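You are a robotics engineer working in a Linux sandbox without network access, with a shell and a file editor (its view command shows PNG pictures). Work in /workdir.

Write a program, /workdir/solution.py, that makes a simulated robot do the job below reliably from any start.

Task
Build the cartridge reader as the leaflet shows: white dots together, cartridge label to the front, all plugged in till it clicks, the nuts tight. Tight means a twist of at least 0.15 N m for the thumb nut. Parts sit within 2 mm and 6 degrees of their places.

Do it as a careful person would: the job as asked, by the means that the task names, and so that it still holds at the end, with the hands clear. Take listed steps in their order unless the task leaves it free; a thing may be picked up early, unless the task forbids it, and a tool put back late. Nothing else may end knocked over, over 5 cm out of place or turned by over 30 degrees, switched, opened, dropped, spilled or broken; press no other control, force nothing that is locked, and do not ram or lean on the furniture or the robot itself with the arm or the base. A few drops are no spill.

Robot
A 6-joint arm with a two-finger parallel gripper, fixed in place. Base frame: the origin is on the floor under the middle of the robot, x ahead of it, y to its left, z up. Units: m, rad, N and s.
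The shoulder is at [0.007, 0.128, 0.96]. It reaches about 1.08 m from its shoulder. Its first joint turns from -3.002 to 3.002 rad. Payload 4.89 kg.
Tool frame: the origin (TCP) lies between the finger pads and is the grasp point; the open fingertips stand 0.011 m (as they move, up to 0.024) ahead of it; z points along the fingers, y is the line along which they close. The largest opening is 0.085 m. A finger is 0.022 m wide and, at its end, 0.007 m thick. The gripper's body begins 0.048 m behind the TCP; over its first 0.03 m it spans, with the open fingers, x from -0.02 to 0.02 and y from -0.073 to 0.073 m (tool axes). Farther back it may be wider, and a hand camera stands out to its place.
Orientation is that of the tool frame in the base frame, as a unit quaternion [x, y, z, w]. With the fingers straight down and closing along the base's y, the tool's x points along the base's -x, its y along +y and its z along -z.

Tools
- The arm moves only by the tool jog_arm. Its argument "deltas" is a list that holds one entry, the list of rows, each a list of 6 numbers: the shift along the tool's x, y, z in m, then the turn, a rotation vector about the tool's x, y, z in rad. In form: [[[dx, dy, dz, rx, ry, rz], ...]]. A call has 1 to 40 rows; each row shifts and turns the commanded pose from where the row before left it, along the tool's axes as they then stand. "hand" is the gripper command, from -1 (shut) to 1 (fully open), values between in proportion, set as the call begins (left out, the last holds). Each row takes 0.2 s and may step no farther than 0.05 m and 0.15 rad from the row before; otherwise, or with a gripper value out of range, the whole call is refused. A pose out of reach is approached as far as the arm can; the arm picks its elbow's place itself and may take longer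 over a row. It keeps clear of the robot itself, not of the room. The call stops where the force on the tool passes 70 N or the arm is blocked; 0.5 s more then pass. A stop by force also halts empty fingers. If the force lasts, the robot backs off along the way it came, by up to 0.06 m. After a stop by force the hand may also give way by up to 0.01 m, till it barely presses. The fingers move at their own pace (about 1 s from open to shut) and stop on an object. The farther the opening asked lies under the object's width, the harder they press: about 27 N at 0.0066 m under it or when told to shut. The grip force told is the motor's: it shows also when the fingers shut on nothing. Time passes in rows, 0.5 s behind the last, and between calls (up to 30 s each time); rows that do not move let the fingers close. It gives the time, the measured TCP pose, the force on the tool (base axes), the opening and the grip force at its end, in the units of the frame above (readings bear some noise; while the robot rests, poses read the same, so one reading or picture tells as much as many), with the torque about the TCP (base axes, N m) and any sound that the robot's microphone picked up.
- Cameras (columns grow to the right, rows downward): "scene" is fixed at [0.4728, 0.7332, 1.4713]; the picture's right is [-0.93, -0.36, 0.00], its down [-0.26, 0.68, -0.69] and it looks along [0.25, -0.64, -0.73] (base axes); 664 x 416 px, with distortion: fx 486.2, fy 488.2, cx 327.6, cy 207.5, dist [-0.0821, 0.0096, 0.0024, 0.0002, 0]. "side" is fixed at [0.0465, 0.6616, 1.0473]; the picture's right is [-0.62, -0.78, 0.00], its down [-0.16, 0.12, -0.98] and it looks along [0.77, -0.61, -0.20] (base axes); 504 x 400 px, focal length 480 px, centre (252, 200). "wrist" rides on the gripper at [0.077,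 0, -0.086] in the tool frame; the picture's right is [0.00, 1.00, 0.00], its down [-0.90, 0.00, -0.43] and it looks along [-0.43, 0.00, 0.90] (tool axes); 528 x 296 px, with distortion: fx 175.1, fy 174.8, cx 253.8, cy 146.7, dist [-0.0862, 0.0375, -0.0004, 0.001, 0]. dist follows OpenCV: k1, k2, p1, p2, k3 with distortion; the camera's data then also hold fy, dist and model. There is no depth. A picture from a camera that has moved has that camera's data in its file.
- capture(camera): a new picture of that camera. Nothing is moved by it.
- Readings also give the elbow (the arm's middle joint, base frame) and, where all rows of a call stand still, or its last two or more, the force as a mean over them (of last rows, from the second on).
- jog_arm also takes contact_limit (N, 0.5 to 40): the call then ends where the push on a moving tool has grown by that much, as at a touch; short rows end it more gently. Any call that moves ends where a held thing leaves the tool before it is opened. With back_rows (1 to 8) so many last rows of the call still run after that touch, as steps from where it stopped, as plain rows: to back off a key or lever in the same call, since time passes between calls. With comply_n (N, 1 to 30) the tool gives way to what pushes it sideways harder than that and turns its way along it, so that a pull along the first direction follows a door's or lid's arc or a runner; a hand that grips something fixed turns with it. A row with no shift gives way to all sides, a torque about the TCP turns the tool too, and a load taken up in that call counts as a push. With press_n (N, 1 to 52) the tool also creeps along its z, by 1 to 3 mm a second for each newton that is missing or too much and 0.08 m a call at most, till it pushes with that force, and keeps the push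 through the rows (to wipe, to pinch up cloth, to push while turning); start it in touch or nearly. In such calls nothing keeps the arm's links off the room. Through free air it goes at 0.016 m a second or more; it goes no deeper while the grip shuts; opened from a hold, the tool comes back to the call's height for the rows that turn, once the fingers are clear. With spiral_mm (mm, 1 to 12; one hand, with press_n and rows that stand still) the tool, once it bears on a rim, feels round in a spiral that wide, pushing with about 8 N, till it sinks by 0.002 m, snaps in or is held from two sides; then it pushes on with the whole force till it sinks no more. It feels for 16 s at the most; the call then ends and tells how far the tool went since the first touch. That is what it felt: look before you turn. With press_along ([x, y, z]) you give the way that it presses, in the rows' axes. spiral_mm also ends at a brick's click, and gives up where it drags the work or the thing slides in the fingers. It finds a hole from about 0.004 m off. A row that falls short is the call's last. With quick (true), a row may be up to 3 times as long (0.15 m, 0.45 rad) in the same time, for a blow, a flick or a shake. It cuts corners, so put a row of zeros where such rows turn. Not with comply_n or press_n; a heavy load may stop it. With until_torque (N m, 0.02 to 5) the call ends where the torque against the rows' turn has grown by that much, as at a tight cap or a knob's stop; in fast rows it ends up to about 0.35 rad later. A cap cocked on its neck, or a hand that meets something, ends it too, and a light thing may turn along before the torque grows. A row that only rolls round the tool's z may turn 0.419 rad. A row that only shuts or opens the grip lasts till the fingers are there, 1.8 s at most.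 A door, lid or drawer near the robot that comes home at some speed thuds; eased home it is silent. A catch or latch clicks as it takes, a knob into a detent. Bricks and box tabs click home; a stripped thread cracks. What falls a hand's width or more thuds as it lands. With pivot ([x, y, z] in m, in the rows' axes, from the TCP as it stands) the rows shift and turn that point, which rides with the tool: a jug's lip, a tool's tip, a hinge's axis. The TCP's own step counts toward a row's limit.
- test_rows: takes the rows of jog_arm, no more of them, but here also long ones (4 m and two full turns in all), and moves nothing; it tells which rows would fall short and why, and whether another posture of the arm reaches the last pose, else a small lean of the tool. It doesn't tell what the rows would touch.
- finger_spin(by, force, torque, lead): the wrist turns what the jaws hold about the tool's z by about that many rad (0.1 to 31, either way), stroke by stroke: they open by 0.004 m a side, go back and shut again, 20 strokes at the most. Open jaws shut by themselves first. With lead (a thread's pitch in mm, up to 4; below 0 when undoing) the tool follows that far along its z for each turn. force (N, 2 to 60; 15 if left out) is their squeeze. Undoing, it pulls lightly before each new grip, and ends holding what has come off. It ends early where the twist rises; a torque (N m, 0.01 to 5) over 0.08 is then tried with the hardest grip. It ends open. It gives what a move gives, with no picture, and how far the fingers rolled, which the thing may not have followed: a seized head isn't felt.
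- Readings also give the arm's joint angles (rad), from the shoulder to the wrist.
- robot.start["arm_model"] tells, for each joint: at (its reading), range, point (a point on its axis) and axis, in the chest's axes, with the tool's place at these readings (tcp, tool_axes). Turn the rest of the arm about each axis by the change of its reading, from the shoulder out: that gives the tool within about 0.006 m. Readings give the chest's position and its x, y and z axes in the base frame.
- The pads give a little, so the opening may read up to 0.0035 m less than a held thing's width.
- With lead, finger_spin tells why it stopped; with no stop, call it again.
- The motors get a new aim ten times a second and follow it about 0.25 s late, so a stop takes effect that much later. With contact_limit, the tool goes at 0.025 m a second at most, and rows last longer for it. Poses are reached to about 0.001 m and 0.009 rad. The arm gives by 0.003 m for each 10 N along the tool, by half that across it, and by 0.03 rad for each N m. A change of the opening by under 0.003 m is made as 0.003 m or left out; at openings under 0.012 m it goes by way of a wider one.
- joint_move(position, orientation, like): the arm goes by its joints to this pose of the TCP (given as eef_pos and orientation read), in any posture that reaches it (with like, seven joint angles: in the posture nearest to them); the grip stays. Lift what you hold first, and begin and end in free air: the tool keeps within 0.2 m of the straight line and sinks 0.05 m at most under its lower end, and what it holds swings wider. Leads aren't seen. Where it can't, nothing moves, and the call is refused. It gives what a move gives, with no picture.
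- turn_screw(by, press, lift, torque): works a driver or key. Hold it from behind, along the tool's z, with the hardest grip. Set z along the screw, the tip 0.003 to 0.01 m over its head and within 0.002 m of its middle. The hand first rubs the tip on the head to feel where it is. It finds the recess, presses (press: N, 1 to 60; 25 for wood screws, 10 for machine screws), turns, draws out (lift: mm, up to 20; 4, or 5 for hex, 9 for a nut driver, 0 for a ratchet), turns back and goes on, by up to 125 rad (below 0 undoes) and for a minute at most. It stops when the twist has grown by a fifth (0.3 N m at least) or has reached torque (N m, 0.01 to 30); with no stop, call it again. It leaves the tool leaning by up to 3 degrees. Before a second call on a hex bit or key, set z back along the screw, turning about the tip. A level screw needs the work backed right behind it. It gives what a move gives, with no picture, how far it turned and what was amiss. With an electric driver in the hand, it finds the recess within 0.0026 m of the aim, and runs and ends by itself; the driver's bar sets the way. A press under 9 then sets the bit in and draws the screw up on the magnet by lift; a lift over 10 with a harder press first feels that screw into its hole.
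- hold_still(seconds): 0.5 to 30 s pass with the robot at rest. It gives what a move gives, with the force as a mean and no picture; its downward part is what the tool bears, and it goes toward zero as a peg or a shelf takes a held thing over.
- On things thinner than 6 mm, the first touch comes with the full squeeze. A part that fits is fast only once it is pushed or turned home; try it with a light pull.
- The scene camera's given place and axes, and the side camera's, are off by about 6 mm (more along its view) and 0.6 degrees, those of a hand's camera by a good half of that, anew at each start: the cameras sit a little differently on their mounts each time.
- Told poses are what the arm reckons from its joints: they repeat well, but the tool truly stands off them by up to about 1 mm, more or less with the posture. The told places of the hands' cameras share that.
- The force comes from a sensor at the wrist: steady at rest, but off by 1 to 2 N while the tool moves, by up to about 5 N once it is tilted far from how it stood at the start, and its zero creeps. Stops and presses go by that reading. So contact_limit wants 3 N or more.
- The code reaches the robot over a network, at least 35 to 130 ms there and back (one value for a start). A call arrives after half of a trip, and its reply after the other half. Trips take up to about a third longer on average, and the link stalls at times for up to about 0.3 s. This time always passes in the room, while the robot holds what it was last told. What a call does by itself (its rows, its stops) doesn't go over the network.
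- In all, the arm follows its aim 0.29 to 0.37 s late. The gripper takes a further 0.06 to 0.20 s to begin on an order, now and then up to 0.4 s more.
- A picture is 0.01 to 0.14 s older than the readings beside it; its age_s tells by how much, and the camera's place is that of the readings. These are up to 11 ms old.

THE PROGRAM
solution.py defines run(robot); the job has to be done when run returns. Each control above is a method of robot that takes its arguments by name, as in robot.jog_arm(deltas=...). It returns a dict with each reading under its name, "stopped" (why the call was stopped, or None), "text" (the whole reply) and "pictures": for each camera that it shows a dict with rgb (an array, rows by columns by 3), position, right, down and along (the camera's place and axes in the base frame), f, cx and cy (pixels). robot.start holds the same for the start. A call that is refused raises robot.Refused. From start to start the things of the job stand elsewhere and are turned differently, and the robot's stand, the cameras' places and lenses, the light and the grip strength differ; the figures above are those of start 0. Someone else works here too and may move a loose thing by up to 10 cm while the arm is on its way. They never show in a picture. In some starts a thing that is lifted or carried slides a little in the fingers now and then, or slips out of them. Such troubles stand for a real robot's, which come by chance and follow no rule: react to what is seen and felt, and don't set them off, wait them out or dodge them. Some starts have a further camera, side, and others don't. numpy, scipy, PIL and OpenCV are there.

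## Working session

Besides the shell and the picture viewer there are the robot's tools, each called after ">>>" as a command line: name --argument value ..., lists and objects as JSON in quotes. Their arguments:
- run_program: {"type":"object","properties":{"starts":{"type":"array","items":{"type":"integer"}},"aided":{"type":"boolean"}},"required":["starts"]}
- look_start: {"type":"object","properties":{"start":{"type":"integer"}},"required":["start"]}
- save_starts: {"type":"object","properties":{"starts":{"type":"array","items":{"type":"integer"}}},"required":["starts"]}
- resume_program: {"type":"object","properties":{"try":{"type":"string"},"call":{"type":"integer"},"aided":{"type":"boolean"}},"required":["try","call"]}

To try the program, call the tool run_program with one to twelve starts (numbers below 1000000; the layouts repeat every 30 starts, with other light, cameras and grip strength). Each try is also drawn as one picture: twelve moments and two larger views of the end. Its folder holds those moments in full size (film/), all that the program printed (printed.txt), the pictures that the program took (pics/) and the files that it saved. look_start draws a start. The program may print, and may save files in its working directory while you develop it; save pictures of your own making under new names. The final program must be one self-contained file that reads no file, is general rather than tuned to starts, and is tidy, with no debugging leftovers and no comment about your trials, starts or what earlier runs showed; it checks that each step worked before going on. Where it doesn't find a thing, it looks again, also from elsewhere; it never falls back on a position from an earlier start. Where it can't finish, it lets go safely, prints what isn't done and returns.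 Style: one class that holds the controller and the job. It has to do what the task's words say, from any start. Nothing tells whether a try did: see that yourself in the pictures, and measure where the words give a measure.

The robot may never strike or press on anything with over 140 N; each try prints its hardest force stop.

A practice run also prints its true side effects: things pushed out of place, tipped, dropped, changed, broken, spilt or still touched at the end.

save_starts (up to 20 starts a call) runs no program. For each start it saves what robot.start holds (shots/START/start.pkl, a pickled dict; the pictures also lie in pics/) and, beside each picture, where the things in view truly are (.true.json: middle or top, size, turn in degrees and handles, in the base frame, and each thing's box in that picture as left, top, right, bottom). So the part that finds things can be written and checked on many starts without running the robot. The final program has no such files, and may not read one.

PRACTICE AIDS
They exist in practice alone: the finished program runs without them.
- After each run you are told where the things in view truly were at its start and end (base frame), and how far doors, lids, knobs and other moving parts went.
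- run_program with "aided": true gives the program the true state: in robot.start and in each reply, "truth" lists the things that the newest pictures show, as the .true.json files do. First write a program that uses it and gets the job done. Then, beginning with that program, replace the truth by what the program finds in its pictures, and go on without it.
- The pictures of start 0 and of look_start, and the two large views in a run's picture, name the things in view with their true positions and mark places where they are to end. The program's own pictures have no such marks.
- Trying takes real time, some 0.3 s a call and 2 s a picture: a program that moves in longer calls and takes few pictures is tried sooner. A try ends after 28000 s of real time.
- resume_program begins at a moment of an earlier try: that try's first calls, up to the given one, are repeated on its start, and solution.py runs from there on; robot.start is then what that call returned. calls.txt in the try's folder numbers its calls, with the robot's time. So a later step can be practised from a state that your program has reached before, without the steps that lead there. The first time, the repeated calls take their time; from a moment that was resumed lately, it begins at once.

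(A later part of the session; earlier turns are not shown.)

```bash
cd /workdir; cat head.py
```

```text
from collections import namedtuple
from itertools import product
from types import SimpleNamespace

import cv2
import numpy as np
from scipy.optimize import least_squares, linprog
from scipy.spatial.transform import Rotation, Slerp

cv2.setNumThreads(1)
UP = np.array([0., 0., 1.])
STUDS = np.array([[52., 75, 0], [-52, 75, 0], [52, -75, 0], [-52, -75, 0]])
RINGS = STUDS + UP * 8.6
DOTS = np.array([[8., 66, 8.6], [-28, 66, 8.6], [8, 16, 8.6], [-30, 11, 8.6]])


def frame(place=(0, 0, 0), yaw=0., pitch=0., roll=0.):
    """A 4 x 4 pose from a place (mm) and three angles (degrees)."""
    pose = np.eye(4)
    pose[:3, :3] = Rotation.from_euler('ZYX', [yaw, pitch, roll], degrees=True).as_matrix()
    pose[:3, 3] = place
    return pose


def nudged(pose, step):
    """The pose shifted by step[:3] (mm) and turned by step[3:6] (degrees), along its own axes."""
    change = np.eye(4)
    change[:3, :3] = cv2.Rodrigues(np.radians(step[3:6]))[0]
    change[:3, 3] = step[:3]
    return pose @ change


def step_between(a, b):
    change = np.linalg.inv(a) @ b
    return np.r_[change[:3, 3], Rotation.from_matrix(change[:3, :3]).as_rotvec(degrees=True)]


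def carry(pose, points):
    return np.asarray(points, float) @ pose[:3, :3].T + pose[:3, 3]


def yaw_of(pose):
    return np.degrees(np.arctan2(-pose[0, 1], pose[1, 1]))


def tilt_of(pose):
    return np.degrees(np.arccos(np.clip(pose[2, 2], -1, 1)))


def wrap(angle):
    return (angle + 180) % 360 - 180


def tip_ahead(opening):
    """How far the fingertips stand ahead of the TCP."""
    return np.interp(opening, [15, 25, 35, 45, 60, 85], [24, 23.5, 22.7, 21.4, 18.4, 11.5])


def project(view, points, eye=None):
    """Pixels of points in the base frame; eye corrects the told camera."""
    eye = view.eye if eye is None else eye
    camera = nudged(view.told, eye)
    local = (np.asarray(points, float) - camera[:3, 3]) @ camera[:3, :3]
    x, y = np.moveaxis(np.clip(local[..., :2] / np.maximum(local[..., 2:], 1), -2, 2), -1, 0)
    k1, k2, p1, p2, k3 = view.dist
    r2 = x * x + y * y
    radial = 1 + r2 * (k1 + r2 * (k2 + r2 * k3))
    bent = np.stack([x * radial + 2 * p1 * x * y + p2 * (r2 + 2 * x * x),
                     y * radial + 2 * p2 * x * y + p1 * (r2 + 2 * y * y)], -1)
    return bent * view.focal * (1 + eye[8] / 100) + view.centre + eye[6:8]


def make_view(picture, gap, opening, eye, gains):
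    """A picture of the hand camera, whose told place lies by gap off the arm's readings."""
    told = frame(np.array(picture['position']) * 1000 - gap)
    u, _, vt = np.linalg.svd(np.array([picture['right'], picture['down'], picture['along']]).T)
    told[:3, :3] = u @ vt
    view = SimpleNamespace(
        rgb=np.asarray(picture['rgb'], np.float32) * gains, told=told, tool=told @ np.linalg.inv(MOUNT), eye=eye,
        opening=opening, focal=np.array([picture['f'], picture.get('fy', picture['f'])]),
        centre=np.array([picture['cx'], picture['cy']]), dist=picture.get('dist', np.zeros(5)))
    view.free, view.shades = unhidden(view), shades(view.rgb)
    return view


def unhidden(view):
    """The mask of the pixels that the gripper doesn't cover."""
    half, tip = view.opening / 2, tip_ahead(view.opening)
    pad = [(x, half + y, tip - z) for x in (-11, 11) for y, z in ((0, 0), (8, 0), (0, 38), (14, 38))]
    link = [(x, y, z) for x in (-18, 18) for y, z in ((half, tip - 38), (half + 28, tip - 40), (80, -55), (80, -70), (8, -55))]
    body = [(x, y, z) for x, z in ((20, -46), (-20, -46), (40, -70)) for y in (-75, 75)]
    free = np.ones(view.rgb.shape[:2], np.uint8)
    for solid in (pad, link, body):
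        for side in (1, -1):
            pixels = project(view, carry(view.tool, np.array(solid) * [1, side, 1]))
            cv2.fillConvexPoly(free, cv2.convexHull(pixels.round().astype(np.int32)), 0)
    return cv2.erode(free, np.ones((5, 5), np.uint8), borderValue=0)


def plan(view, pose, half, step):
    """The view laid onto the xy plane of pose, and where that is seen; rows go with x, columns with y."""
    n = np.round(np.broadcast_to(half, 2) / step).astype(int)
    x, y = np.mgrid[-n[0]:n[0] + 1, -n[1]:n[1] + 1] * step
    pixels = project(view, carry(pose, np.stack([x, y, 0 * x], -1))).astype(np.float32)
    return (cv2.remap(view.rgb, pixels, None, cv2.INTER_CUBIC),
            cv2.remap(view.free, pixels, None, cv2.INTER_NEAREST) > 0)


def spot_mark(view, pose, point, outer, inner, reach):
    """The pixel of a bright ring or dot that lies within reach of a point of the board, or None."""
    step, margin = .4, outer + 2
    around = pose @ frame(point)
    image, seen = plan(view, around, margin + reach, step)
    n = round(margin / step)
    radius = np.hypot(*np.mgrid[-n:n + 1, -n:n + 1]) * step
    shape = cv2.GaussianBlur(((radius < outer) & (radius >= inner)).astype(np.float32), (0, 0), 1.8)
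    match = cv2.matchTemplate(image @ np.float32([1, 1, -.5]), shape, cv2.TM_CCOEFF_NORMED)
    i, j = np.unravel_index(match.argmax(), match.shape)
    if match[i, j] < .75 or not 0 < min(i, j) <= max(i, j) < len(match) - 1:
        return None
    if seen[i:i + 2 * n, j:j + 2 * n].mean() < .95:
        return None
    peak = [k + (a - c) / (a + c - 2 * b) / 2 - len(match) // 2
            for k, (a, b, c) in ((i, match[i - 1:i + 2, j]), (j, match[i, j - 1:j + 2]))]
    return project(view, carry(around, [peak[0] * step, peak[1] * step, 0]))


def board_marks(view, pose, reach):
    marks = [(point, spot_mark(view, pose, point, 6.6, 2.5, reach)) for point in RINGS]
    if reach <= 3:
        marks += [(point, spot_mark(view, pose, point, 2.2, 0, reach)) for point in DOTS]
    return [(view, point, pixel) for point, pixel in marks if pixel is not None]


def box(x, y, at=(0, 0), corner=0):
    """The outline of a rectangle, x by y, with rounded corners if asked."""
    angles = np.radians([[a + b for b in ((0, 45, 90) if corner else (45,))] for a in (0, 90, 180, 270)])
    signs = np.array([[1, 1], [-1, 1], [-1, -1], [1, -1]])[:, None]
    arcs = corner * np.stack([np.cos(angles), np.sin(angles)], -1)
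    return (signs * [x / 2 - corner, y / 2 - corner] + arcs).reshape(-1, 2) + at


def disc(diameter, at=(0, 0)):
    angles = np.linspace(0, 2 * np.pi, 16 if diameter > 6 else 10, endpoint=False)
    return np.c_[np.cos(angles), np.sin(angles)] * diameter / 2 * (1 + 3.3 / len(angles) ** 2) + at


def corners(solid):
    outline, low, high = solid[:3]
    return np.r_[np.c_[outline, np.full(len(outline), low)], np.c_[outline, np.full(len(outline), high)]]


def coverage(grid, polygons):
    """How much of each pixel lies inside all of the convex polygons."""
    lines = []
    for polygon in polygons:
        hull = cv2.convexHull(polygon.astype(np.float32))[:, 0]
        edge = np.roll(hull, -1, 0) - hull
        normal = edge[:, ::-1] * np.float32([-1, 1]) / (np.hypot(*edge.T)[:, None] + 1e-9)
        lines.append(np.c_[normal, -(normal * hull).sum(1)])
    return np.clip((np.concatenate(lines) @ grid).min(0) + .5, 0, 1)


def faces(grid, solids, to_pixels, height):
    """Each pixel's share of the background and of each solid's side and end, seen from that height."""
    shares = np.zeros((1 + 2 * len(solids), grid.shape[1]), np.float32)
    shares[0] = 1
    for k, solid in enumerate(solids):
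        low, high = solid[1:3]
        bottom, top = np.split(to_pixels(corners(solid)), 2)
        if high > low:
            layers = [[np.r_[bottom, top]], [top] if height > high else [bottom] if height < low else []]
        elif height < low:
            layers = []
        else:
            layers = [[bottom], [bottom, top]] if high < low else [[], [top]]
        for index, polygons in enumerate(layers, 1 + 2 * k):
            if polygons:
                cover = coverage(grid, polygons)
                shares[:index] *= 1 - cover
                shares[index] = cover
    return shares


def smooth(images, sigma):
    return np.array([cv2.GaussianBlur(image, (0, 0), sigma) for image in images])


def patches_of(views, solids, pose):
    """The parts of the views around a model, with each pixel's place in an ideal camera."""
    points = carry(pose, np.concatenate([corners(solid) for solid in solids]))
    patches = []
    for view in views:
        pixels = project(view, points)
        left, top = np.maximum(pixels.min(0) - 8, 0).astype(int)
        right, bottom = np.minimum(pixels.max(0) + 9, view.free.shape[::-1]).astype(int)
        if min(right - left, bottom - top) < 12:
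            continue
        focal, centre = view.focal * (1 + view.eye[8] / 100), view.centre + view.eye[6:8]
        lens = np.array([[focal[0], 0, centre[0]], [0, focal[1], centre[1]], [0, 0, 1]])
        raw = np.mgrid[top:bottom, left:right][::-1].reshape(2, -1).T.astype(np.float32)
        ideal = cv2.undistortPoints(raw[:, None], lens, view.dist)[:, 0] * focal[0]
        patches.append(SimpleNamespace(
            rgb=view.rgb[top:bottom, left:right].transpose(2, 0, 1).copy(), free=view.free[top:bottom, left:right],
            grid=np.float32([*ideal.T, np.ones(len(ideal))]), focal=focal[0], camera=nudged(view.told, view.eye)))
    return patches


def render(patch, solids, pose):
    local = np.linalg.inv(patch.camera) @ pose

    def to_pixels(points):
        points = carry(local, points)
        return points[:, :2] / points[:, 2:] * patch.focal

    height = np.linalg.inv(local)[2, 3]
    return faces(patch.grid, solids, to_pixels, height).reshape(-1, *patch.free.shape)


def paint(patch, image, shares):
    """The colours, slowly varying over each face, that explain the image best."""
    flat, free = shares.reshape(len(shares), -1), patch.free.ravel()
    pixels = image.reshape(3, -1).T
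    colours = np.linalg.solve((flat * free) @ flat.T + .1 * np.eye(len(flat)),
                              (flat * free) @ pixels + .1 * pixels.mean(0)).astype(np.float32)
    rest = image - (colours.T @ flat).reshape(image.shape)
    fields = np.broadcast_to(colours[:, :, None, None], (len(flat), *image.shape)).copy()
    for field, share in zip(fields, shares):
        pure = np.float32(share > .93) * patch.free
        if pure.sum() > 30:
            local = smooth([*(rest * pure), pure], 2.5)
            field += local[:3] / (local[3] + .01)
    return fields


def fit(patches, solids, start, slack, blurs=(1.5, 1.5, 1, 1, .5, .5, 0, 0, 0, 0)):
    """The pose near start in which the model explains the patches best, and the misfit that is left.

    slack tells how far each of the pose's six figures is expected to be off.
    """
    slack = np.array(slack, float)
    size = max(np.abs(solid[0]).max() for solid in solids)
    probes = np.diag([.2] * 3 + [10 / size] * 3)[slack > 0]
    pose, misfit = start, 0
    for blur in blurs:
        sigma = np.hypot(.7, blur)
        stiffness = np.diag(slack[slack > 0] ** -2.)
        pull = -stiffness @ step_between(start, pose)[slack > 0]
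        misfit = 0
        for patch in patches:
            image = smooth(patch.rgb, blur) if blur else patch.rgb
            sharp = render(patch, solids, pose)
            shares = smooth(sharp, sigma)
            fields = paint(patch, image, shares)
            rest = image - np.einsum('kij,kcij->cij', shares, fields)
            changes = [render(patch, solids, nudged(pose, probe)) - sharp for probe in probes]
            slopes = np.array([smooth(np.einsum('kij,kcij->cij', change, fields), sigma).ravel() / probe.sum()
                               for change, probe in zip(changes, probes)])
            squares = (rest ** 2).sum(0)
            weights = np.tile((patch.free / (squares + 30 ** 2)).ravel(), 3) / sigma ** 2
            stiffness += (slopes * weights) @ slopes.T
            pull += (slopes * weights) @ rest.ravel()
            misfit += (patch.free * np.log1p(squares / 30 ** 2)).sum()
        step = np.zeros(6)
        step[slack > 0] = 1.4 * np.linalg.solve(stiffness, pull)
        pose = nudged(pose, step)
    return SimpleNamespace(pose=pose, misfit=misfit)


def shades(rgb):
    """Masks of the colours that tell the things apart."""
    hue, strength, value = cv2.split(cv2.cvtColor(cv2.GaussianBlur(rgb, (0, 0), .6), cv2.COLOR_RGB2HSV))

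    def tint(low, high, least):
        return ((hue - low) % 360 < high - low) & (strength > least) & (value > 60)

    mat, table = tint(190, 214.5, .5), tint(125, 190, .17)
    grey = (strength * value < 55) & ~table
    dark, white, brass = grey & (value < 125), (strength < .33) & (value > 140) & ~table, tint(30, 90, .12)
    return dict(
        mat=mat, table=table, ground=mat | table, grey=grey, dark=dark, dim=value < 145,
        white=white, brass=brass | grey & (value > 215), shiny=brass | white,
        clear=tint(125, 220, .1) & (value > 90) & ~dark, slate=tint(200, 235, .15) & ~mat, navy=tint(214.5, 245, .2),
        purple=tint(240, 300, .2), red=tint(-22, 12, .25), orange=tint(13, 33, .45))


def shade_plans(views, names, pose, half, step):
    """Top views of some colours' masks on the xy plane of pose, each place taken from the nearest views."""
    n = np.round(np.broadcast_to(half, 2) / step).astype(int)
    x, y = np.mgrid[-n[0]:n[0] + 1, -n[1]:n[1] + 1] * step
    points = carry(pose, np.stack([x, y, 0 * x], -1))
    sums, total = np.zeros((len(names), *x.shape)), 1e-40
    for view in views:
        pixels = project(view, points).astype(np.float32)
        weight = cv2.remap(view.free, pixels, None, cv2.INTER_NEAREST) * ((points - view.told[:3, 3]) ** 2).sum(-1) ** -4.
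        sums += [cv2.remap(np.float32(view.shades[name]), pixels, None, cv2.INTER_LINEAR) * weight for name in names]
        total += weight
    return np.float32(sums / total)


def search(views, kind, middle, half, on_ground=True):
    """Places around middle that look like that kind of thing: (score, pose), best first."""
    solids = [(*solid[:3], solid[3] if on_ground or solid[3] != 'clear' else None) for solid in MODELS[kind]]
    first = next(solid for solid in solids if solid[3])
    size = np.hypot(*first[0].T).max() + 7
    step = 1.25 if size < 50 else 2.5
    around = first[3] if not on_ground else 'clear' if kind in ('cover', 'cartridge') else 'ground'
    names = [*sorted({solid[3] for solid in solids if solid[3]}), around]
    n = round(size / step)
    plans = shade_plans(views, names, frame([*middle[:2], middle[2] + first[2]]), np.add(half, n * step), step)
    if not on_ground:
        plans[-1] = 1 - plans[-1]
    yaws = [0] if kind in ROUND else np.arange(0, 360, 10 if size < 50 else 5)
    scores = []
    for yaw in yaws:
        labels = np.zeros((2 * n + 1, 2 * n + 1), np.uint8)
        for outline, _, _, name in solids:
            pixels = outline @ frame(yaw=yaw)[1::-1, :2].T / step + n
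            cv2.fillConvexPoly(labels, (pixels * 16).round().astype(np.int32), names.index(name) + 1 if name else 99, shift=4)
        away = cv2.distanceTransform(np.uint8(labels == 0), cv2.DIST_L2, 3) * step
        labels[(away > 2.5) & (away < 6.5)] = len(names)
        masks = [np.float32(labels == k + 1) for k in range(len(names))]
        scores.append(np.prod([
            (cv2.matchTemplate(plan, mask / mask.sum(), cv2.TM_CCORR) + .02) ** min(1, mask.sum() * step ** 2 / 70)
            for plan, mask in zip(plans, masks)], 0))
    best = np.max(scores, 0)
    peaks = []
    while len(peaks) < 8 and best.max() > .15:
        i, j = np.unravel_index(best.argmax(), best.shape)
        place = middle + np.r_[(np.array([i, j]) - np.array(best.shape) // 2) * step, 0]
        peaks.append((float(best[i, j]), frame(place, yaws[np.argmax([score[i, j] for score in scores])])))
        cv2.circle(best, (int(j), int(i)), round(size / step * .7), 0, -1)
    return peaks


def colour_balance(view):
    """The gains that give the mat and the table their usual colours."""
    return np.float32([150, 275, 318]) / sum(np.median(view.rgb[view.shades[name] & (view.free > 0)], 0) for name in ('mat', 'table'))


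def adjust(marks, pose, slack, eye_slack=None):
    """The board's pose that fits its marks, the camera's corrections if they may vary too, and the miss in pixels."""
    eye = marks[0][0].eye

    def corrections(x):
        return eye if eye_slack is None else x[6:] * eye_slack

    def misses(x):
        board = nudged(pose, x[:6] * slack)
        return np.concatenate([project(view, carry(board, point), corrections(x)) - pixel
                               for view, point, pixel in marks] + [.15 * x])

    start = np.zeros(6) if eye_slack is None else np.r_[np.zeros(6), eye / eye_slack]
    best = least_squares(misses, start, loss='soft_l1', f_scale=.3)
    return nudged(pose, best.x[:6] * slack), corrections(best.x), np.sqrt(np.mean(best.fun[:2 * len(marks)] ** 2))


def read_dot(views, kind, pose, slack):
    """The exact pose of a chip or module by its white dot, or None where that doesn't show."""
    point = next(np.r_[outline.mean(0), high] for outline, _, high, name in MODELS[kind] if name == 'white')
    marks = [(view, point, spot_mark(view, pose, point, 2.2, 0, 3.4)) for view in views]
    marks = [mark for mark in marks if mark[2] is not None]
    if len(marks) < .7 * len(views):
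        return None
    pose, _, miss = adjust(marks, pose, np.array(slack))
    return pose if miss < .6 else None


def read_rim(views, kind, start, slack, widest=14):
    """The exact pose of a plate by its rim, a bright line on the cover and an edge of colour on the board, or None."""
    outward = np.repeat([[1., 0, 0], [-1, 0, 0], [0, 1, 0], [0, -1, 0]], 12, 0)
    along = outward[:, [1, 0, 2]] * np.tile(np.linspace(-.8, .8, 12), 4)[:, None]
    half, middle = RIMS[kind]
    rim = (outward + along) * half + middle
    pose, change = start, np.zeros(6)
    for reach in np.geomspace(widest, 2, 4):
        across = carry(pose, rim[:, None] + outward[:, None] * np.arange(-reach - 2, reach + 2.1, .25)[:, None])
        hits = []
        for view in views:
            pixels = project(view, across).astype(np.float32)
            red, green, _ = cv2.split(cv2.remap(view.rgb, pixels, None, cv2.INTER_CUBIC))
            if kind == 'cover':
                ridge = red[:, 8:-8] - np.maximum(red[:, :-16], red[:, 16:])
            else:
                purple = np.cumsum(np.clip(red - green, -70, 15), 1)
                ridge = (2 * purple[:, 8:-8] - purple[:, :-16] - purple[:, 16:]) / 8
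            free = cv2.remap(view.free, pixels, None, cv2.INTER_NEAREST)
            ridge = ridge * free[:, :-16] * free[:, 16:]
            seen = free[:, len(free.T) // 2] & (ridge.max(1) > 15)
            hits += [(nudged(view.told, view.eye)[:3, 3], across[k, 8 + ridge[k].argmax()], rim[k], outward[k])
                     for k in np.flatnonzero(seen)]
        if len(hits) < 6 * len(views):
            return None
        cameras, points, rims, normals = np.swapaxes(hits, 0, 1)

        def misses(x):
            near, far = carry(np.linalg.inv(nudged(start, x * slack)), [cameras, points])
            met = near + (far - near) * ((rims - near) / (far - near))[:, 2:]
            return np.r_[((met - rims) * normals).sum(1), .3 * x]

        best = least_squares(misses, change, loss='cauchy', f_scale=reach / 7)
        pose, change = nudged(start, best.x * slack), best.x
    agreeing = np.abs(normals[np.abs(best.fun[:-6]) < .6, :2]).sum(0)
    return pose if agreeing.min() >= 6 * len(views) else None


def came_along(before, after, pose):
    """Whether the plate in that pose has moved with the hand from one view to the next, rather than stayed."""
    first, seen = plan(before, pose, (55, 80), 1.)
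    stayed, moved = (plan(after, where, (55, 80), 1.) for where in (pose, after.tool @ np.linalg.inv(before.tool) @ pose))
    seen &= stayed[1]
    return np.abs(moved[0] - first)[seen].sum() < np.abs(stayed[0] - first)[seen].sum()


def tube_contrast(views, cover):
    """How plainly the faintest of the clear cover's four tubes shows, were the cover in that pose."""
    contrasts = []
    for stud in STUDS:
        plans = [plan(view, cover @ frame(stud + [-40, 0, 23]), 8, 1.) for view in views]
        spreads = [image[..., 0].std() for image, seen in plans if seen.all()]
        contrasts += [np.median(spreads)] if spreads else []
    return min(contrasts, default=0)


def room_map(views, pose, half, name, step=2.):
    """Top view of where any of the views shows bare ground of that name."""
    n = round(half / step)
    x, y = np.mgrid[-n:n + 1, -n:n + 1] * step
    points = carry(pose, np.stack([x, y, 0 * x], -1))
    bare = [cv2.remap(view.shades[name] * view.free, project(view, points).astype(np.float32), None, cv2.INTER_NEAREST)
            for view in views]
    return points, np.max(bare, 0)


MODELS = dict(
    base=[(box(126, 172, corner=6), 0, 10, 'slate'), (box(6.4, 70.4, (-59, 0)), 10, 10, None)],
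    spacer=[(disc(13.2), 0, 9.8, 'white'), (disc(5.4), 9.8, 0, None)],
    board=[(box(124, 170), 7, 8.6, 'purple'), (box(17, 62, (40, 0)), 8.6, 20.6, 'grey')]
    + [(disc(13.2, stud[:2]), 8.6, 8.6, 'brass') for stud in STUDS],
    chip=[(box(16, 35), 0, 5.3, None), (box(13.4, 36.2), 4.8, 8.2, 'dark'),
          (box(4.7, 21, (0, -3.2)), 8.2, 8.2, None), (disc(4.4, (0, 14.3)), 8.2, 8.2, 'white')],
    display=[(box(25.6, 32.3), 4.5, 8.2, None), (box(27.3, 42), 8.2, 9.6, 'red'),
             (disc(4.3, (0, 17.4)), 9.6, 9.6, 'white'), (box(19.4, 32.7, (0, -2.8)), 9.6, 12.3, 'grey')],
    controller=[(box(18, 41), 1, 8.2, None), (box(18, 44.5), 8.2, 9.8, 'navy'),
                (disc(4.4, (0, 17.9)), 9.8, 9.8, 'white'), (box(8.2, 8.2, (0, .9)), 9.8, 10.3, 'dim'),
                (box(7, 8.6, (0, -18.5)), 9.8, 12.4, 'grey')],
    cover=[(box(18.6, 61.4), 25, 33.6, 'dark'), (box(11.4, 54.2), 33.6, 25.5, 'clear')],
    nut=[(disc(21.3), 3.8, 11.8, 'shiny'), (disc(5.5), 11.8, 2, 'dim')],
    cartridge=[(box(8.7, 51.5), 5.5, 58, 'orange'), (box(2.8, 14.2, (-2.3, 0)), 58, 58, 'white')],
    knob=[(disc(19.7), 0, 14.5, 'red')])
# What else stands in the fingers' way: the mat with its pegs and ribs, studs, sockets, the shaft, the clear plate.
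BULK = dict(
    mat=[(box(300, 640, (-10, 0)), -4, 0)] + [(box(3, 3, (-110, y)), 0, 5) for y in (-66, -22, 22, 66)]
    + [(box(90, 3, (65, y)), 0, 7) for y in (155, 275)],
    base=[(box(4, 4, stud[:2]), 10, 56) for stud in STUDS],
    board=[(box(17, 37, (x, 42)), 8.6, 12.6) for x in (8, -28)]
    + [(box(18, 42, (8, -10)), 8.6, 17), (box(26, 33, (-30, -10)), 8.6, 17), (box(6, 6, (-12, -50)), 8.6, 47)],
    cover=[(box(126, 172, (-40, 0)), 22, 24)])
ROUND = ('spacer', 'nut', 'knob')
PLATES = ('board', 'cover')
RIMS = dict(board=((62, 85, 0), (0, 0, 8.6)), cover=((62.75, 85.75, 0), (-40, 0, 24.1)))
# The parts that stand on two rows of pins: half the distance between the rows, and half their length.
PINS = dict(chip=(7.6, 17), display=(11.4, 15), controller=(7.6, 19))
MOUNT = frame((76.8, 0, -86), 90, 0, -25.49)
```

```bash
cd /workdir; sed -n 1,420p job.py
```

```text
# Each kind is gripped across its x, with the fingertips at tips. It shows with at least that score, may slide in the
# fingers by play and goes that deep into its seat. A plug has bitten once so little is left, and takes that push.
Kind = namedtuple('Kind', 'tips width score play depth bite push', defaults=(0, 0))
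KINDS = dict(
    spacer=Kind((0, 0, 1.5), 12.5, .55, 1.5, 46), board=Kind((40, 0, 10.5), 16.5, .18, 0, 36),
    chip=Kind((0, 0, 4.5), 16, .45, .6, 4, 2.2, 24), display=Kind((0, 0, 6), 26.8, .2, .6, 7, 4.2, 26),
    controller=Kind((0, 0, 5.5), 18.4, .18, .6, 7, 4.2, 26), cover=Kind((0, 0, 26), 18.7, .28, 0, 35),
    nut=Kind((0, 0, 3), 20, .42, 1, 10), knob=Kind((0, 0, 5), 19.5, .5, 1, 12, 3, 20),
    cartridge=Kind((0, 0, 42), 9, .25, .8, 32, 7, 25))
# The leaflet's steps: each part's place in the frame of the base, whose x points to the back.
STEPS = [*(('spacer', (x, y, 10)) for x, y, _ in STUDS), ('board', (0, 0, 12.9)), ('chip', (8, 42, 22)),
         ('chip', (-28, 42, 22)), ('display', (-30, -10, 23.5)), ('controller', (8, -10, 23.5)), ('cover', (40, 0, 21.2)),
         *(('nut', (x, y, 46)) for x, y, _ in STUDS), ('knob', (-12, -50, 48.5)), ('cartridge', (40, 0, 24.5))]
# Where a plug is tried, across and along its seat.
PROBES = [(0, 0), (.9, 0), (-.9, 0), (0, 1.3), (0, -1.3), (.9, 1.3), (-.9, -1.3), (.9, -1.3), (-.9, 1.3)]
BULKY = (*PLATES, 'cartridge')
BENCH = 744
# How far the arm gives under a push from below, in mm for each newton.
GIVE = .48


class Unfinished(Exception):
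    """The job can't go on."""


class Setback(Exception):
    """The part at hand has to be fetched anew."""


def hand_pose(place, heading, lean=0.):
    """The tool pointing down, turned to a heading and leant about its closing line."""
    return frame(place, heading, 180 + lean)


def shifted(pose, shift):
    return frame(shift) @ pose


def swing(place):
    """The first joint's angle with the tool above a place."""
    x, y = place[0] - 60, place[1]
    return np.degrees(np.arctan2(y, x) - np.arcsin(133 / max(np.hypot(x, y), 200)))


def twist(pose):
    """The tool's heading away from the middle of the wrist's range."""
    return wrap(yaw_of(pose) - swing(pose[:3, 3]))


def overreach(pose):
    """By how much the arm would have to be longer for a pose."""
    x, y, z = carry(pose, [0, 0, -242]) - [60, 0, 960]
    return np.hypot(np.sqrt(max(x * x + y * y - 133 ** 2, 0)) - 100, z) - 803


def within_reach(pose, tip):
    """The tool's pose, leant outward about its fingertips where the arm wouldn't reach it from above."""
    tips = carry(pose, UP * tip)
    lean = nudged(frame(tips), np.r_[0, 0, 0, np.cross(tips, UP) / np.hypot(*tips[:2])]) @ frame(-tips)
    for _ in range(30):
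        if max(overreach(pose), overreach(nudged(pose, [0, 0, -80, 0, 0, 0]))) > 0:
            pose = lean @ pose
    return pose


def apart(a, b):
    return np.hypot(*(a[:2, 3] - b[:2, 3]))


def grip_on(kind, side):
    """The tool's pose in the frame of a part that it grips."""
    return hand_pose(KINDS[kind].tips + UP * tip_ahead(KINDS[kind].width), side)


def waist(kind):
    """The middle of a part's body, in its own frame."""
    return UP * np.mean(MODELS[kind][0][1:3])


def tipped(kind, middle, heading, tilt):
    """The pose of a part that is tipped toward the camera's side of a hand with that heading."""
    return frame(middle, heading, -tilt) @ frame(-waist(kind), -90 * (kind in ROUND))


def body(kind, pose):
    """The corners of a part in a pose, and its foot."""
    return carry(pose, np.concatenate([corners(solid) for solid in MODELS[kind]] + [np.zeros((1, 3))]))


def width_of(kind, part):
    """How far apart the fingers hold a part; a cartridge that lies is taken by its edges."""
    return 51.5 if kind == 'cartridge' and tilt_of(part) > 45 else KINDS[kind].width


def grips(kind, part, yaw):
    """The ways to grip a part: its pose, turned from yaw in steps if it is round, and the tool's."""
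    tilt, turns = tilt_of(part), yaw + np.arange(0, 360, 15)
    if kind not in ROUND and (kind in PLATES or tilt < 45):
        return [(part, part @ grip_on(kind, side)) for side in (90, -90)]
    if tilt < 1:
        options = [(frame(part[:3, 3], turn), frame(part[:3, 3], turn) @ grip_on(kind, 90)) for turn in turns]
        return [option for option in options if abs(twist(option[1])) < 98]
    middle = carry(part, waist(kind))
    headings = turns if tilt > 179 else [np.degrees(np.arctan2(-part[1, 2], -part[0, 2]))]
    above = middle + UP * (tip_ahead(width_of(kind, part)) - 4)
    return [(tipped(kind, middle, heading, tilt), hand_pose(above, heading + turn)) for heading in headings for turn in (0, 180)]


def finger_sweep(tool, width, opening):
    """Points on the underside of the room that the fingers and their links take while they close to a width."""
    tips = [(x, y, 0) for x in np.linspace(-11, 11, 9) for y in np.linspace(width / 2 + 1, opening / 2 + 7.5, 6)]
    links = [(x, opening / 2 + y, -z) for x in np.linspace(-18, 18, 9)
             for y, z in ((11, 18), (14, 36), (19, 38), (24, 41), (28, 44), (32, 50), (33, 56))]
    side = np.array(tips + links) + UP * tip_ahead(width)
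    return carry(tool, np.r_[side, side * [1, -1, 1]])


class Builder:
    """Moves the arm, finds the parts with the hand camera and builds the cartridge reader."""

    def __init__(self, robot):
        self.robot, self.reply = robot, robot.start
        self.aim, self.adrift, self.told = self.tool, True, ''
        self.eye, self.gains, self.gaps = np.zeros(9), np.ones(3, np.float32), []
        self.base = self.mat = None
        self.overview, self.surveys, self.struck_off, self.standing = [], 0, [], {}
        self.views, self.held, self.home, self.lost = [], None, None, None
        self.bumps, self.slides, self.headroom = [], 0, 0
        self.done = []

    # The arm

    @property
    def tool(self):
        pose = frame(np.array(self.reply['eef_pos']) * 1000)
        pose[:3, :3] = Rotation.from_quat(self.reply['orientation']).as_matrix()
        return pose

    @property
    def opening(self):
        return self.reply['width'] * 1000

    def call(self, control, **arguments):
        self.reply = getattr(self.robot, control)(**arguments)
        self.told += self.reply['text']
        if self.reply['stopped'] or 'out of reach' in self.reply['text'] or {'press_n', 'lead'} & set(arguments):
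            self.aim, self.adrift = self.tool, True
        if self.held and (self.opening < self.held.width - 5 or 'left the tool' in self.reply['text']):
            self.headroom = 80 * (self.held.kind in BULKY)
            self.aim, self.adrift, self.lost = self.tool, True, (self.tool @ self.held.pose)[:3, 3]
            raise Setback('it slipped out of the fingers')
        return not self.reply['stopped']

    def move(self, goal, stride=45, opening=None, **options):
        """Goes straight to the goal, turning the wrist within its range. Tells whether it got there."""
        ends = np.array([self.aim, goal])
        headings = [swing(pose[:3, 3]) + twist(pose) for pose in ends]
        leans = Rotation.from_matrix([(pose @ hand_pose(0, heading).T)[:3, :3] for heading, pose in zip(headings, ends)])
        way, lean = np.linalg.norm(np.diff(ends[:, :3, 3], axis=0)), np.degrees((leans[0].inv() * leans[1]).magnitude())
        rolls_only = way + lean + 180 - tilt_of(goal) < 1e-4
        count = int(max(way / stride, (np.ptp(headings) + lean) / (23 if rolls_only else 8))) + 1
        poses = []
        for share in np.linspace(0, 1, count + 1):
            pose = frame([1 - share, share] @ ends[:, :3, 3])
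            pose[:3, :3] = Slerp([0, 1], leans)(share).as_matrix()
            poses.append(pose @ hand_pose(0, np.interp(share, [0, 1], headings)))
        rows = [(step_between(a, b) * np.repeat([1e-3, np.pi / 180], 3)).round(7).tolist() for a, b in zip(poses, poses[1:])]
        rows.append([0.] * 6)
        if opening is not None:
            options['hand'] = opening / 42.5 - 1
        self.aim = goal
        return all(self.call('jog_arm', deltas=[rows[k:k + 38]], **options) for k in range(0, len(rows), 38))

    def settle(self, goal):
        """Goes to a pose close by in free air, exactly, also where a stop has left the aim uncertain."""
        if self.adrift:
            self.move(goal)
            self.adrift = False
            try:
                self.call('joint_move', position=(goal[:3, 3] / 1000).tolist(), like=self.reply['joint angles'],
                          orientation=Rotation.from_matrix(goal[:3, :3]).as_quat().tolist())
            except self.robot.Refused:
                self.adrift = True
        elif np.abs(step_between(self.aim, goal)).max() > .01:
            self.move(goal)

    def travel(self, goal, opening=None):
        """Goes to a pose by a way on which the fingers and what they hold clear the studs."""
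        hanging = 24 if self.opening < 80 or (opening or 85) < 80 else 12
        if self.held:
            hanging = max(hanging, *(pose[2, 3] - body(self.held.kind, pose @ self.held.pose)[:, 2].min() for pose in (self.aim, goal)))
        level = (BENCH if self.base is None else self.base[2, 3]) + 70 + hanging + self.headroom
        if apart(self.aim, goal) > 3 or abs(wrap(yaw_of(goal) - yaw_of(self.aim))) > 5:
            if self.aim[2, 3] < level - .1:
                self.move(shifted(self.aim, UP * (level - self.aim[2, 3])), 30)
            self.move(shifted(goal, UP * max(level - goal[2, 3], 0)), opening=opening)
        elif opening is not None:
            self.move(goal, opening=opening)
        self.settle(goal)

    def feel(self, goal, limit=6):
        """Goes gently to the goal or to the first touch. Tells how far short it ends."""
        self.move(goal, 5, contact_limit=limit)
        return np.linalg.norm(self.tool[:3, 3] - goal[:3, 3])

    def press(self, force, **options):
        """Pushes straight down."""
        self.call('jog_arm', deltas=[[[0.] * 6] * 8], press_n=force, press_along=(-self.aim[2, :3]).tolist(), **options)
        if not self.reply['stopped']:
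            self.aim = shifted(self.aim, UP * -GIVE * self.reply['ft_force'][2])

    def set_opening(self, opening):
        self.call('jog_arm', deltas=[[[0.] * 6]], hand=min(opening, 85) / 42.5 - 1)

    def let_go(self):
        """Eases off, opens a little and draws the fingers back along their length."""
        if self.held:
            held, self.held = self.held, None
            if self.aim[2, 3] < self.tool[2, 3] - 2:
                self.move(shifted(self.tool, -UP))
            self.set_opening(max(self.opening, held.width) + (14 if held.kind in PLATES else 7))
            self.move(nudged(self.aim, [0, 0, -35, 0, 0, 0]), 12)

    # Seeing

    def look(self):
        picture = self.robot.capture(camera='wrist')['pictures']['wrist']
        self.gaps.append(np.array(picture['position']) * 1000 - (self.tool @ MOUNT)[:3, 3])
        return make_view(picture, np.mean(self.gaps, 0), self.opening, self.eye, self.gains)

    def look_from(self, pose):
        while overreach(pose) > 0:
            pose = shifted(pose, -5 * pose[:3, 3] * [1, 1, 0] / np.hypot(*pose[:2, 3]))
        self.travel(pose, None if self.opening > 80 else 85)
        return self.look()

    def look_around(self, place, height=82):
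        """Four views of a place, one from each side."""
        above = np.r_[place[:2], self.base[2, 3] + height + self.headroom]
        turns = [-135, -45, 45, 135][::-1 if twist(self.aim) > 0 else 1]
        self.views = [self.look_from(hand_pose(above, swing(above) + turn)) for turn in turns]
        return self.views

    def has(self, kind):
        return any(name == kind for name, _ in self.done)

    def relief(self, points, least=0):
        """The height of the known things under points; only of those that are at least that wide."""
        things = [('mat', self.mat), ('base', self.base), *self.standing.items()]
        things += [(kind, self.base @ frame(place)) for kind, place in self.done]
        height = np.full(points.shape[:-1], self.mat[2, 3] - 4)
        for kind, pose in things:
            local = carry(np.linalg.inv(pose), points)[..., :2]
            for outline, low, high, *_ in MODELS.get(kind, []) + BULK.get(kind, []):
                under = ((local > outline.min(0) - 1.2) & (local < outline.max(0) + 1.2)).all(-1)
                if np.ptp(outline, axis=0).min() >= least:
                    height = np.where(under, np.maximum(height, pose[2, 3] + max(low, high)), height)
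        return height

    def find_base(self):
        """Finds the base roughly, from high above the bench."""
        for x, y in ((600, 90), (500, -150), (500, 300), (700, -150), (700, 300)):
            view = self.look_from(hand_pose([x, y, BENCH + 356], 0, -8))
            if min(view.shades['mat'].mean(), view.shades['table'].mean()) < .01:
                continue
            self.gains = self.gains * colour_balance(view)
            found = search([self.look()], 'base', np.array([x + 130., y, BENCH]), (280, 330))
            if found and found[0][0] > .65:
                self.base = frame(found[0][1][:3, 3], wrap(2 * yaw_of(found[0][1])) / 2)
                return
        raise Unfinished("the base wasn't found")

    def calibrate(self):
        """Works out how the hand camera truly sits, from views of the board's rings."""
        for _ in range(3):
            rough = self.locate('board')[:3, 3]
            place, views = rough + UP * 9, list(self.views)
            for turn, angle, lean, height in ((-60, 40, -30, 107), (0, 10, 0, 150), (60, 40, -30, 107), (90, 15, 0, 87)):
                pose = hand_pose(place + UP * height, swing(place) + turn, lean)
                camera = carry(pose, [77, 0, -86]) - place
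                back = frame(yaw=yaw_of(pose))[:3, 0] * camera[2] * np.tan(np.radians(angle))
                views.append(self.look_from(shifted(pose, -back - camera * [1, 1, 0])))
            for _, pose in search(views[:4], 'board', rough, (20, 20))[:1]:
                if self.read_board(views, pose, np.array([5, 5, 5, .5, .5, .5, 1, 1, 1])) is not None:
                    return
            self.eye[:] = 0
        raise Unfinished("the hand camera couldn't be checked against the board")

    def read_board(self, views, pose, eye_slack=None):
        """The board's exact pose by its rings and dots, or None where they don't agree."""
        for reach in (18, 8, 3, 2):
            marks = [mark for view in (views[:4] if reach > 8 else views) for mark in board_marks(view, pose, reach)]
            if len(marks) < 6:
                return None
            pose, self.eye[:], miss = adjust(marks, pose, np.full(6, 10), eye_slack)
        purple = shade_plans(views, ['purple'], pose @ frame(UP * 8.6), (55, 80), 4.).mean()
        return pose if miss < .5 and len(marks) >= 3 * len(views) and purple > .2 else None

    def measure_base(self):
        """Finds the bare base exactly, with its yellow strip at the front."""
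        solids = MODELS['base']
        for _ in range(3):
            views = self.look_around(self.base[:3, 3], 112)
            starts = [frame(pose[:3, 3], yaw_of(pose) + turn) for turn in (0, 180)
                      for _, pose in search(views, 'base', self.base[:3, 3], (40, 40))[:1]]
            strips = [shade_plans(views, ['brass'], pose @ frame((-59, 0, 10)), (8, 30), 1.).mean() for pose in starts]
            if max(strips, default=0) < .2:
                self.find_base()
                continue
            start = starts[np.argmax(strips)]
            self.base = fit(patches_of(views, solids, start), solids, start, (5, 5, 5, 0, 0, 3), (3, 2, 1, 1, .5, 0, 0)).pose
            if self.track_base([]):
                self.mat = self.base
                return
        raise Unfinished("the base's studs weren't found")

    def track_base(self, things):
        """Follows the base with these things on it: by the uppermost plate, else by its studs. Tells whether it could."""
        for kind, place in [thing for thing in things if thing[0] in PLATES][-1:]:
            pose = self.measure(kind, self.base @ frame(place))
            down = pose is not None and pose[2, 3] < self.base[2, 3] + place[2] + 22 and tilt_of(pose) < 6
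            if down:
                base = frame([*carry(pose, np.negative(place))[:2], self.base[2, 3]], yaw_of(pose))
                self.note('track', 'base', kind, step_between(self.base, base)[[0, 1, 5]].round(2), round(pose[2, 3] - base[2, 3] - place[2], 1))
                self.base = base
            return down
        base, found = self.base, []
        for _ in range(2):
            base = fit(patches_of(self.views, MODELS['base'], base), MODELS['base'], base, (5, 5, 0, 0, 0, 3), (3, 2, 1, .5)).pose
        for stud in STUDS:
            spaced = any(np.allclose(place[:2], stud[:2]) for _, place in things)
            solids = [(disc(13.2), 10, 19.8), (disc(4), 19.8, 55)] if spaced else [(disc(4), 10, 55)]
            found.append(fit(patches_of(self.views, solids, base @ frame(stud)), solids, base @ frame(stud), (2, 2, 0, 0, 0, 0)).pose[:3, 3])
        best = least_squares(lambda x: (carry(base @ frame((*x[:2], 0), x[2]), STUDS) - found).ravel(), np.zeros(3))
        agreed = np.abs(best.fun).max() < 1.2
        self.note('track', 'base', step_between(self.base, base @ frame((*best.x[:2], 0), best.x[2]))[[0, 1, 5]].round(2), np.abs(best.fun).max().round(2))
        if agreed:
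            self.base = base @ frame((*best.x[:2], 0), best.x[2])
        return agreed

    def survey(self):
        """Takes pictures of the whole bench; each time from other places."""
        heading = (0, 25, -25)[self.surveys % 3]
        stations = [(x, y * side) for x, side in ((-160, 1), (-10, -1)) for y in (280, 0, -280)]
        camera = hand_pose(UP * 156, heading) @ frame((-77, 0, 0))
        self.overview = [self.look_from(self.base @ frame((x + 20 * (self.surveys % 2), y, 0)) @ camera) for x, y in stations]
        self.surveys, self.struck_off = self.surveys + 1, []
        self.list_standing()

    def list_standing(self):
        """Notes the tall loose parts, which the fingers have to stay clear of."""
        self.standing = {kind: pose for kind in ('cover', 'cartridge') if not self.has(kind)
                         for pose in self.sightings(self.overview, kind, self.base[:3, 3], (220, 460))[:1]}
        if 'cover' in self.standing:
            nearest = sorted(self.overview, key=lambda view: apart(view.told, self.standing['cover']))[:2]
            exact = read_rim(nearest, 'cover', self.standing['cover'], np.array([5, 5, 2, 2, 2, 5]))
            self.standing.update({} if exact is None else {'cover': exact})

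    def sightings(self, views, kind, middle, half, least=1.):
        """Where the views show loose parts of a kind on the bench, the likeliest first."""
        found = [pose for score, pose in search(views, kind, np.r_[middle[:2], self.base[2, 3]], half)
                 if score > KINDS[kind].score * least]
        if kind == 'cover':
            found = [(tube_contrast(views, pose), pose) for turn in (0, 180) for pose in (pose @ frame(yaw=turn) for pose in found)]
            return [pose for contrast, pose in sorted(found, key=lambda pair: -pair[0]) if contrast > 8]
        return [pose for pose in found if (np.abs(step_between(self.base, pose)[:2]) > [63, 86]).any()]

    def strays(self, kind):
        """Where the latest views show loose parts of a kind on top of the work."""
        top = self.relief(self.base[:3, 3], 100)
        return [pose for score, pose in search(self.views, kind, np.r_[self.base[:2, 3], top], (75, 95), False)
                if score > KINDS[kind].score and self.relief(pose[:3, 3], 100) == top
                and all(apart(pose, self.base @ frame(place)) > 9 for name, place in self.done if name == kind)]

    def locate(self, kind):
        """Hovers above a loose part of that kind, with four views of it at hand, and tells its rough pose."""
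        last_survey = self.surveys + 3
        while True:
            if self.lost is not None:
                place, self.lost, strayed = self.lost, None, kind not in PLATES
            else:
                least = .7 if self.surveys > last_survey - 2 else 1
                places = [pose[:3, 3] for pose in self.sightings(self.overview, kind, carry(self.base, [-10, 0, 0]), (220, 460), least)
                          if all(apart(pose, other) > 8 for name, other in self.struck_off if name == kind)]
                if not places:
                    if self.surveys == last_survey:
                        raise Unfinished(f"the {kind} wasn't found")
                    self.survey()
                    continue
                place, strayed = places[0], False
                self.struck_off += [(kind, frame(place))] * (self.mat is not None)
            for _ in range(3):
                self.look_around(place)
                found = self.sightings(self.views, kind, place, (120, 120)) or strayed and self.strays(kind)
                if not found:
                    break
                pose = min(found, key=lambda pose: apart(pose, frame(place)))
                if apart(pose, frame(place)) < 20:
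                    self.struck_off += [(kind, pose)] * (self.mat is not None)
                    return pose
                place = pose[:3, 3]
            self.struck_off.append((kind, frame(place)))

    def rests(self, kind, pose):
        """The ways in which a part on pins may rest on the known things around a pose."""
        across, along = PINS[kind]
        feet = np.array([(x, y, 0 if abs(x) == across else 3.5)
                         for x in np.linspace(-across, across, 7) for y in np.linspace(-along, along, 21)])
        level, poses = frame(pose[:3, 3], yaw_of(pose)), []
        for shift in ((0, 0, 0), (3.5, 0, 0), (-3.5, 0, 0), (0, 3.5, 0), (0, -3.5, 0)):
            ground = self.relief(carry(level, feet + shift)) - feet[:, 2]
            height, *slopes = linprog([1, 0, 0], -np.c_[np.ones(len(feet)), feet[:, :2]], -ground, bounds=(None, None)).x
            pitch, roll = np.degrees(np.arctan(slopes)) * [-1, 1]
            rest = frame([*pose[:2, 3], height], yaw_of(pose), pitch, roll)
            if all(np.abs(step_between(other, rest)).max() > 2 for other in poses):
                poses.append(rest)
        return poses

    def measure(self, kind, pose):
```

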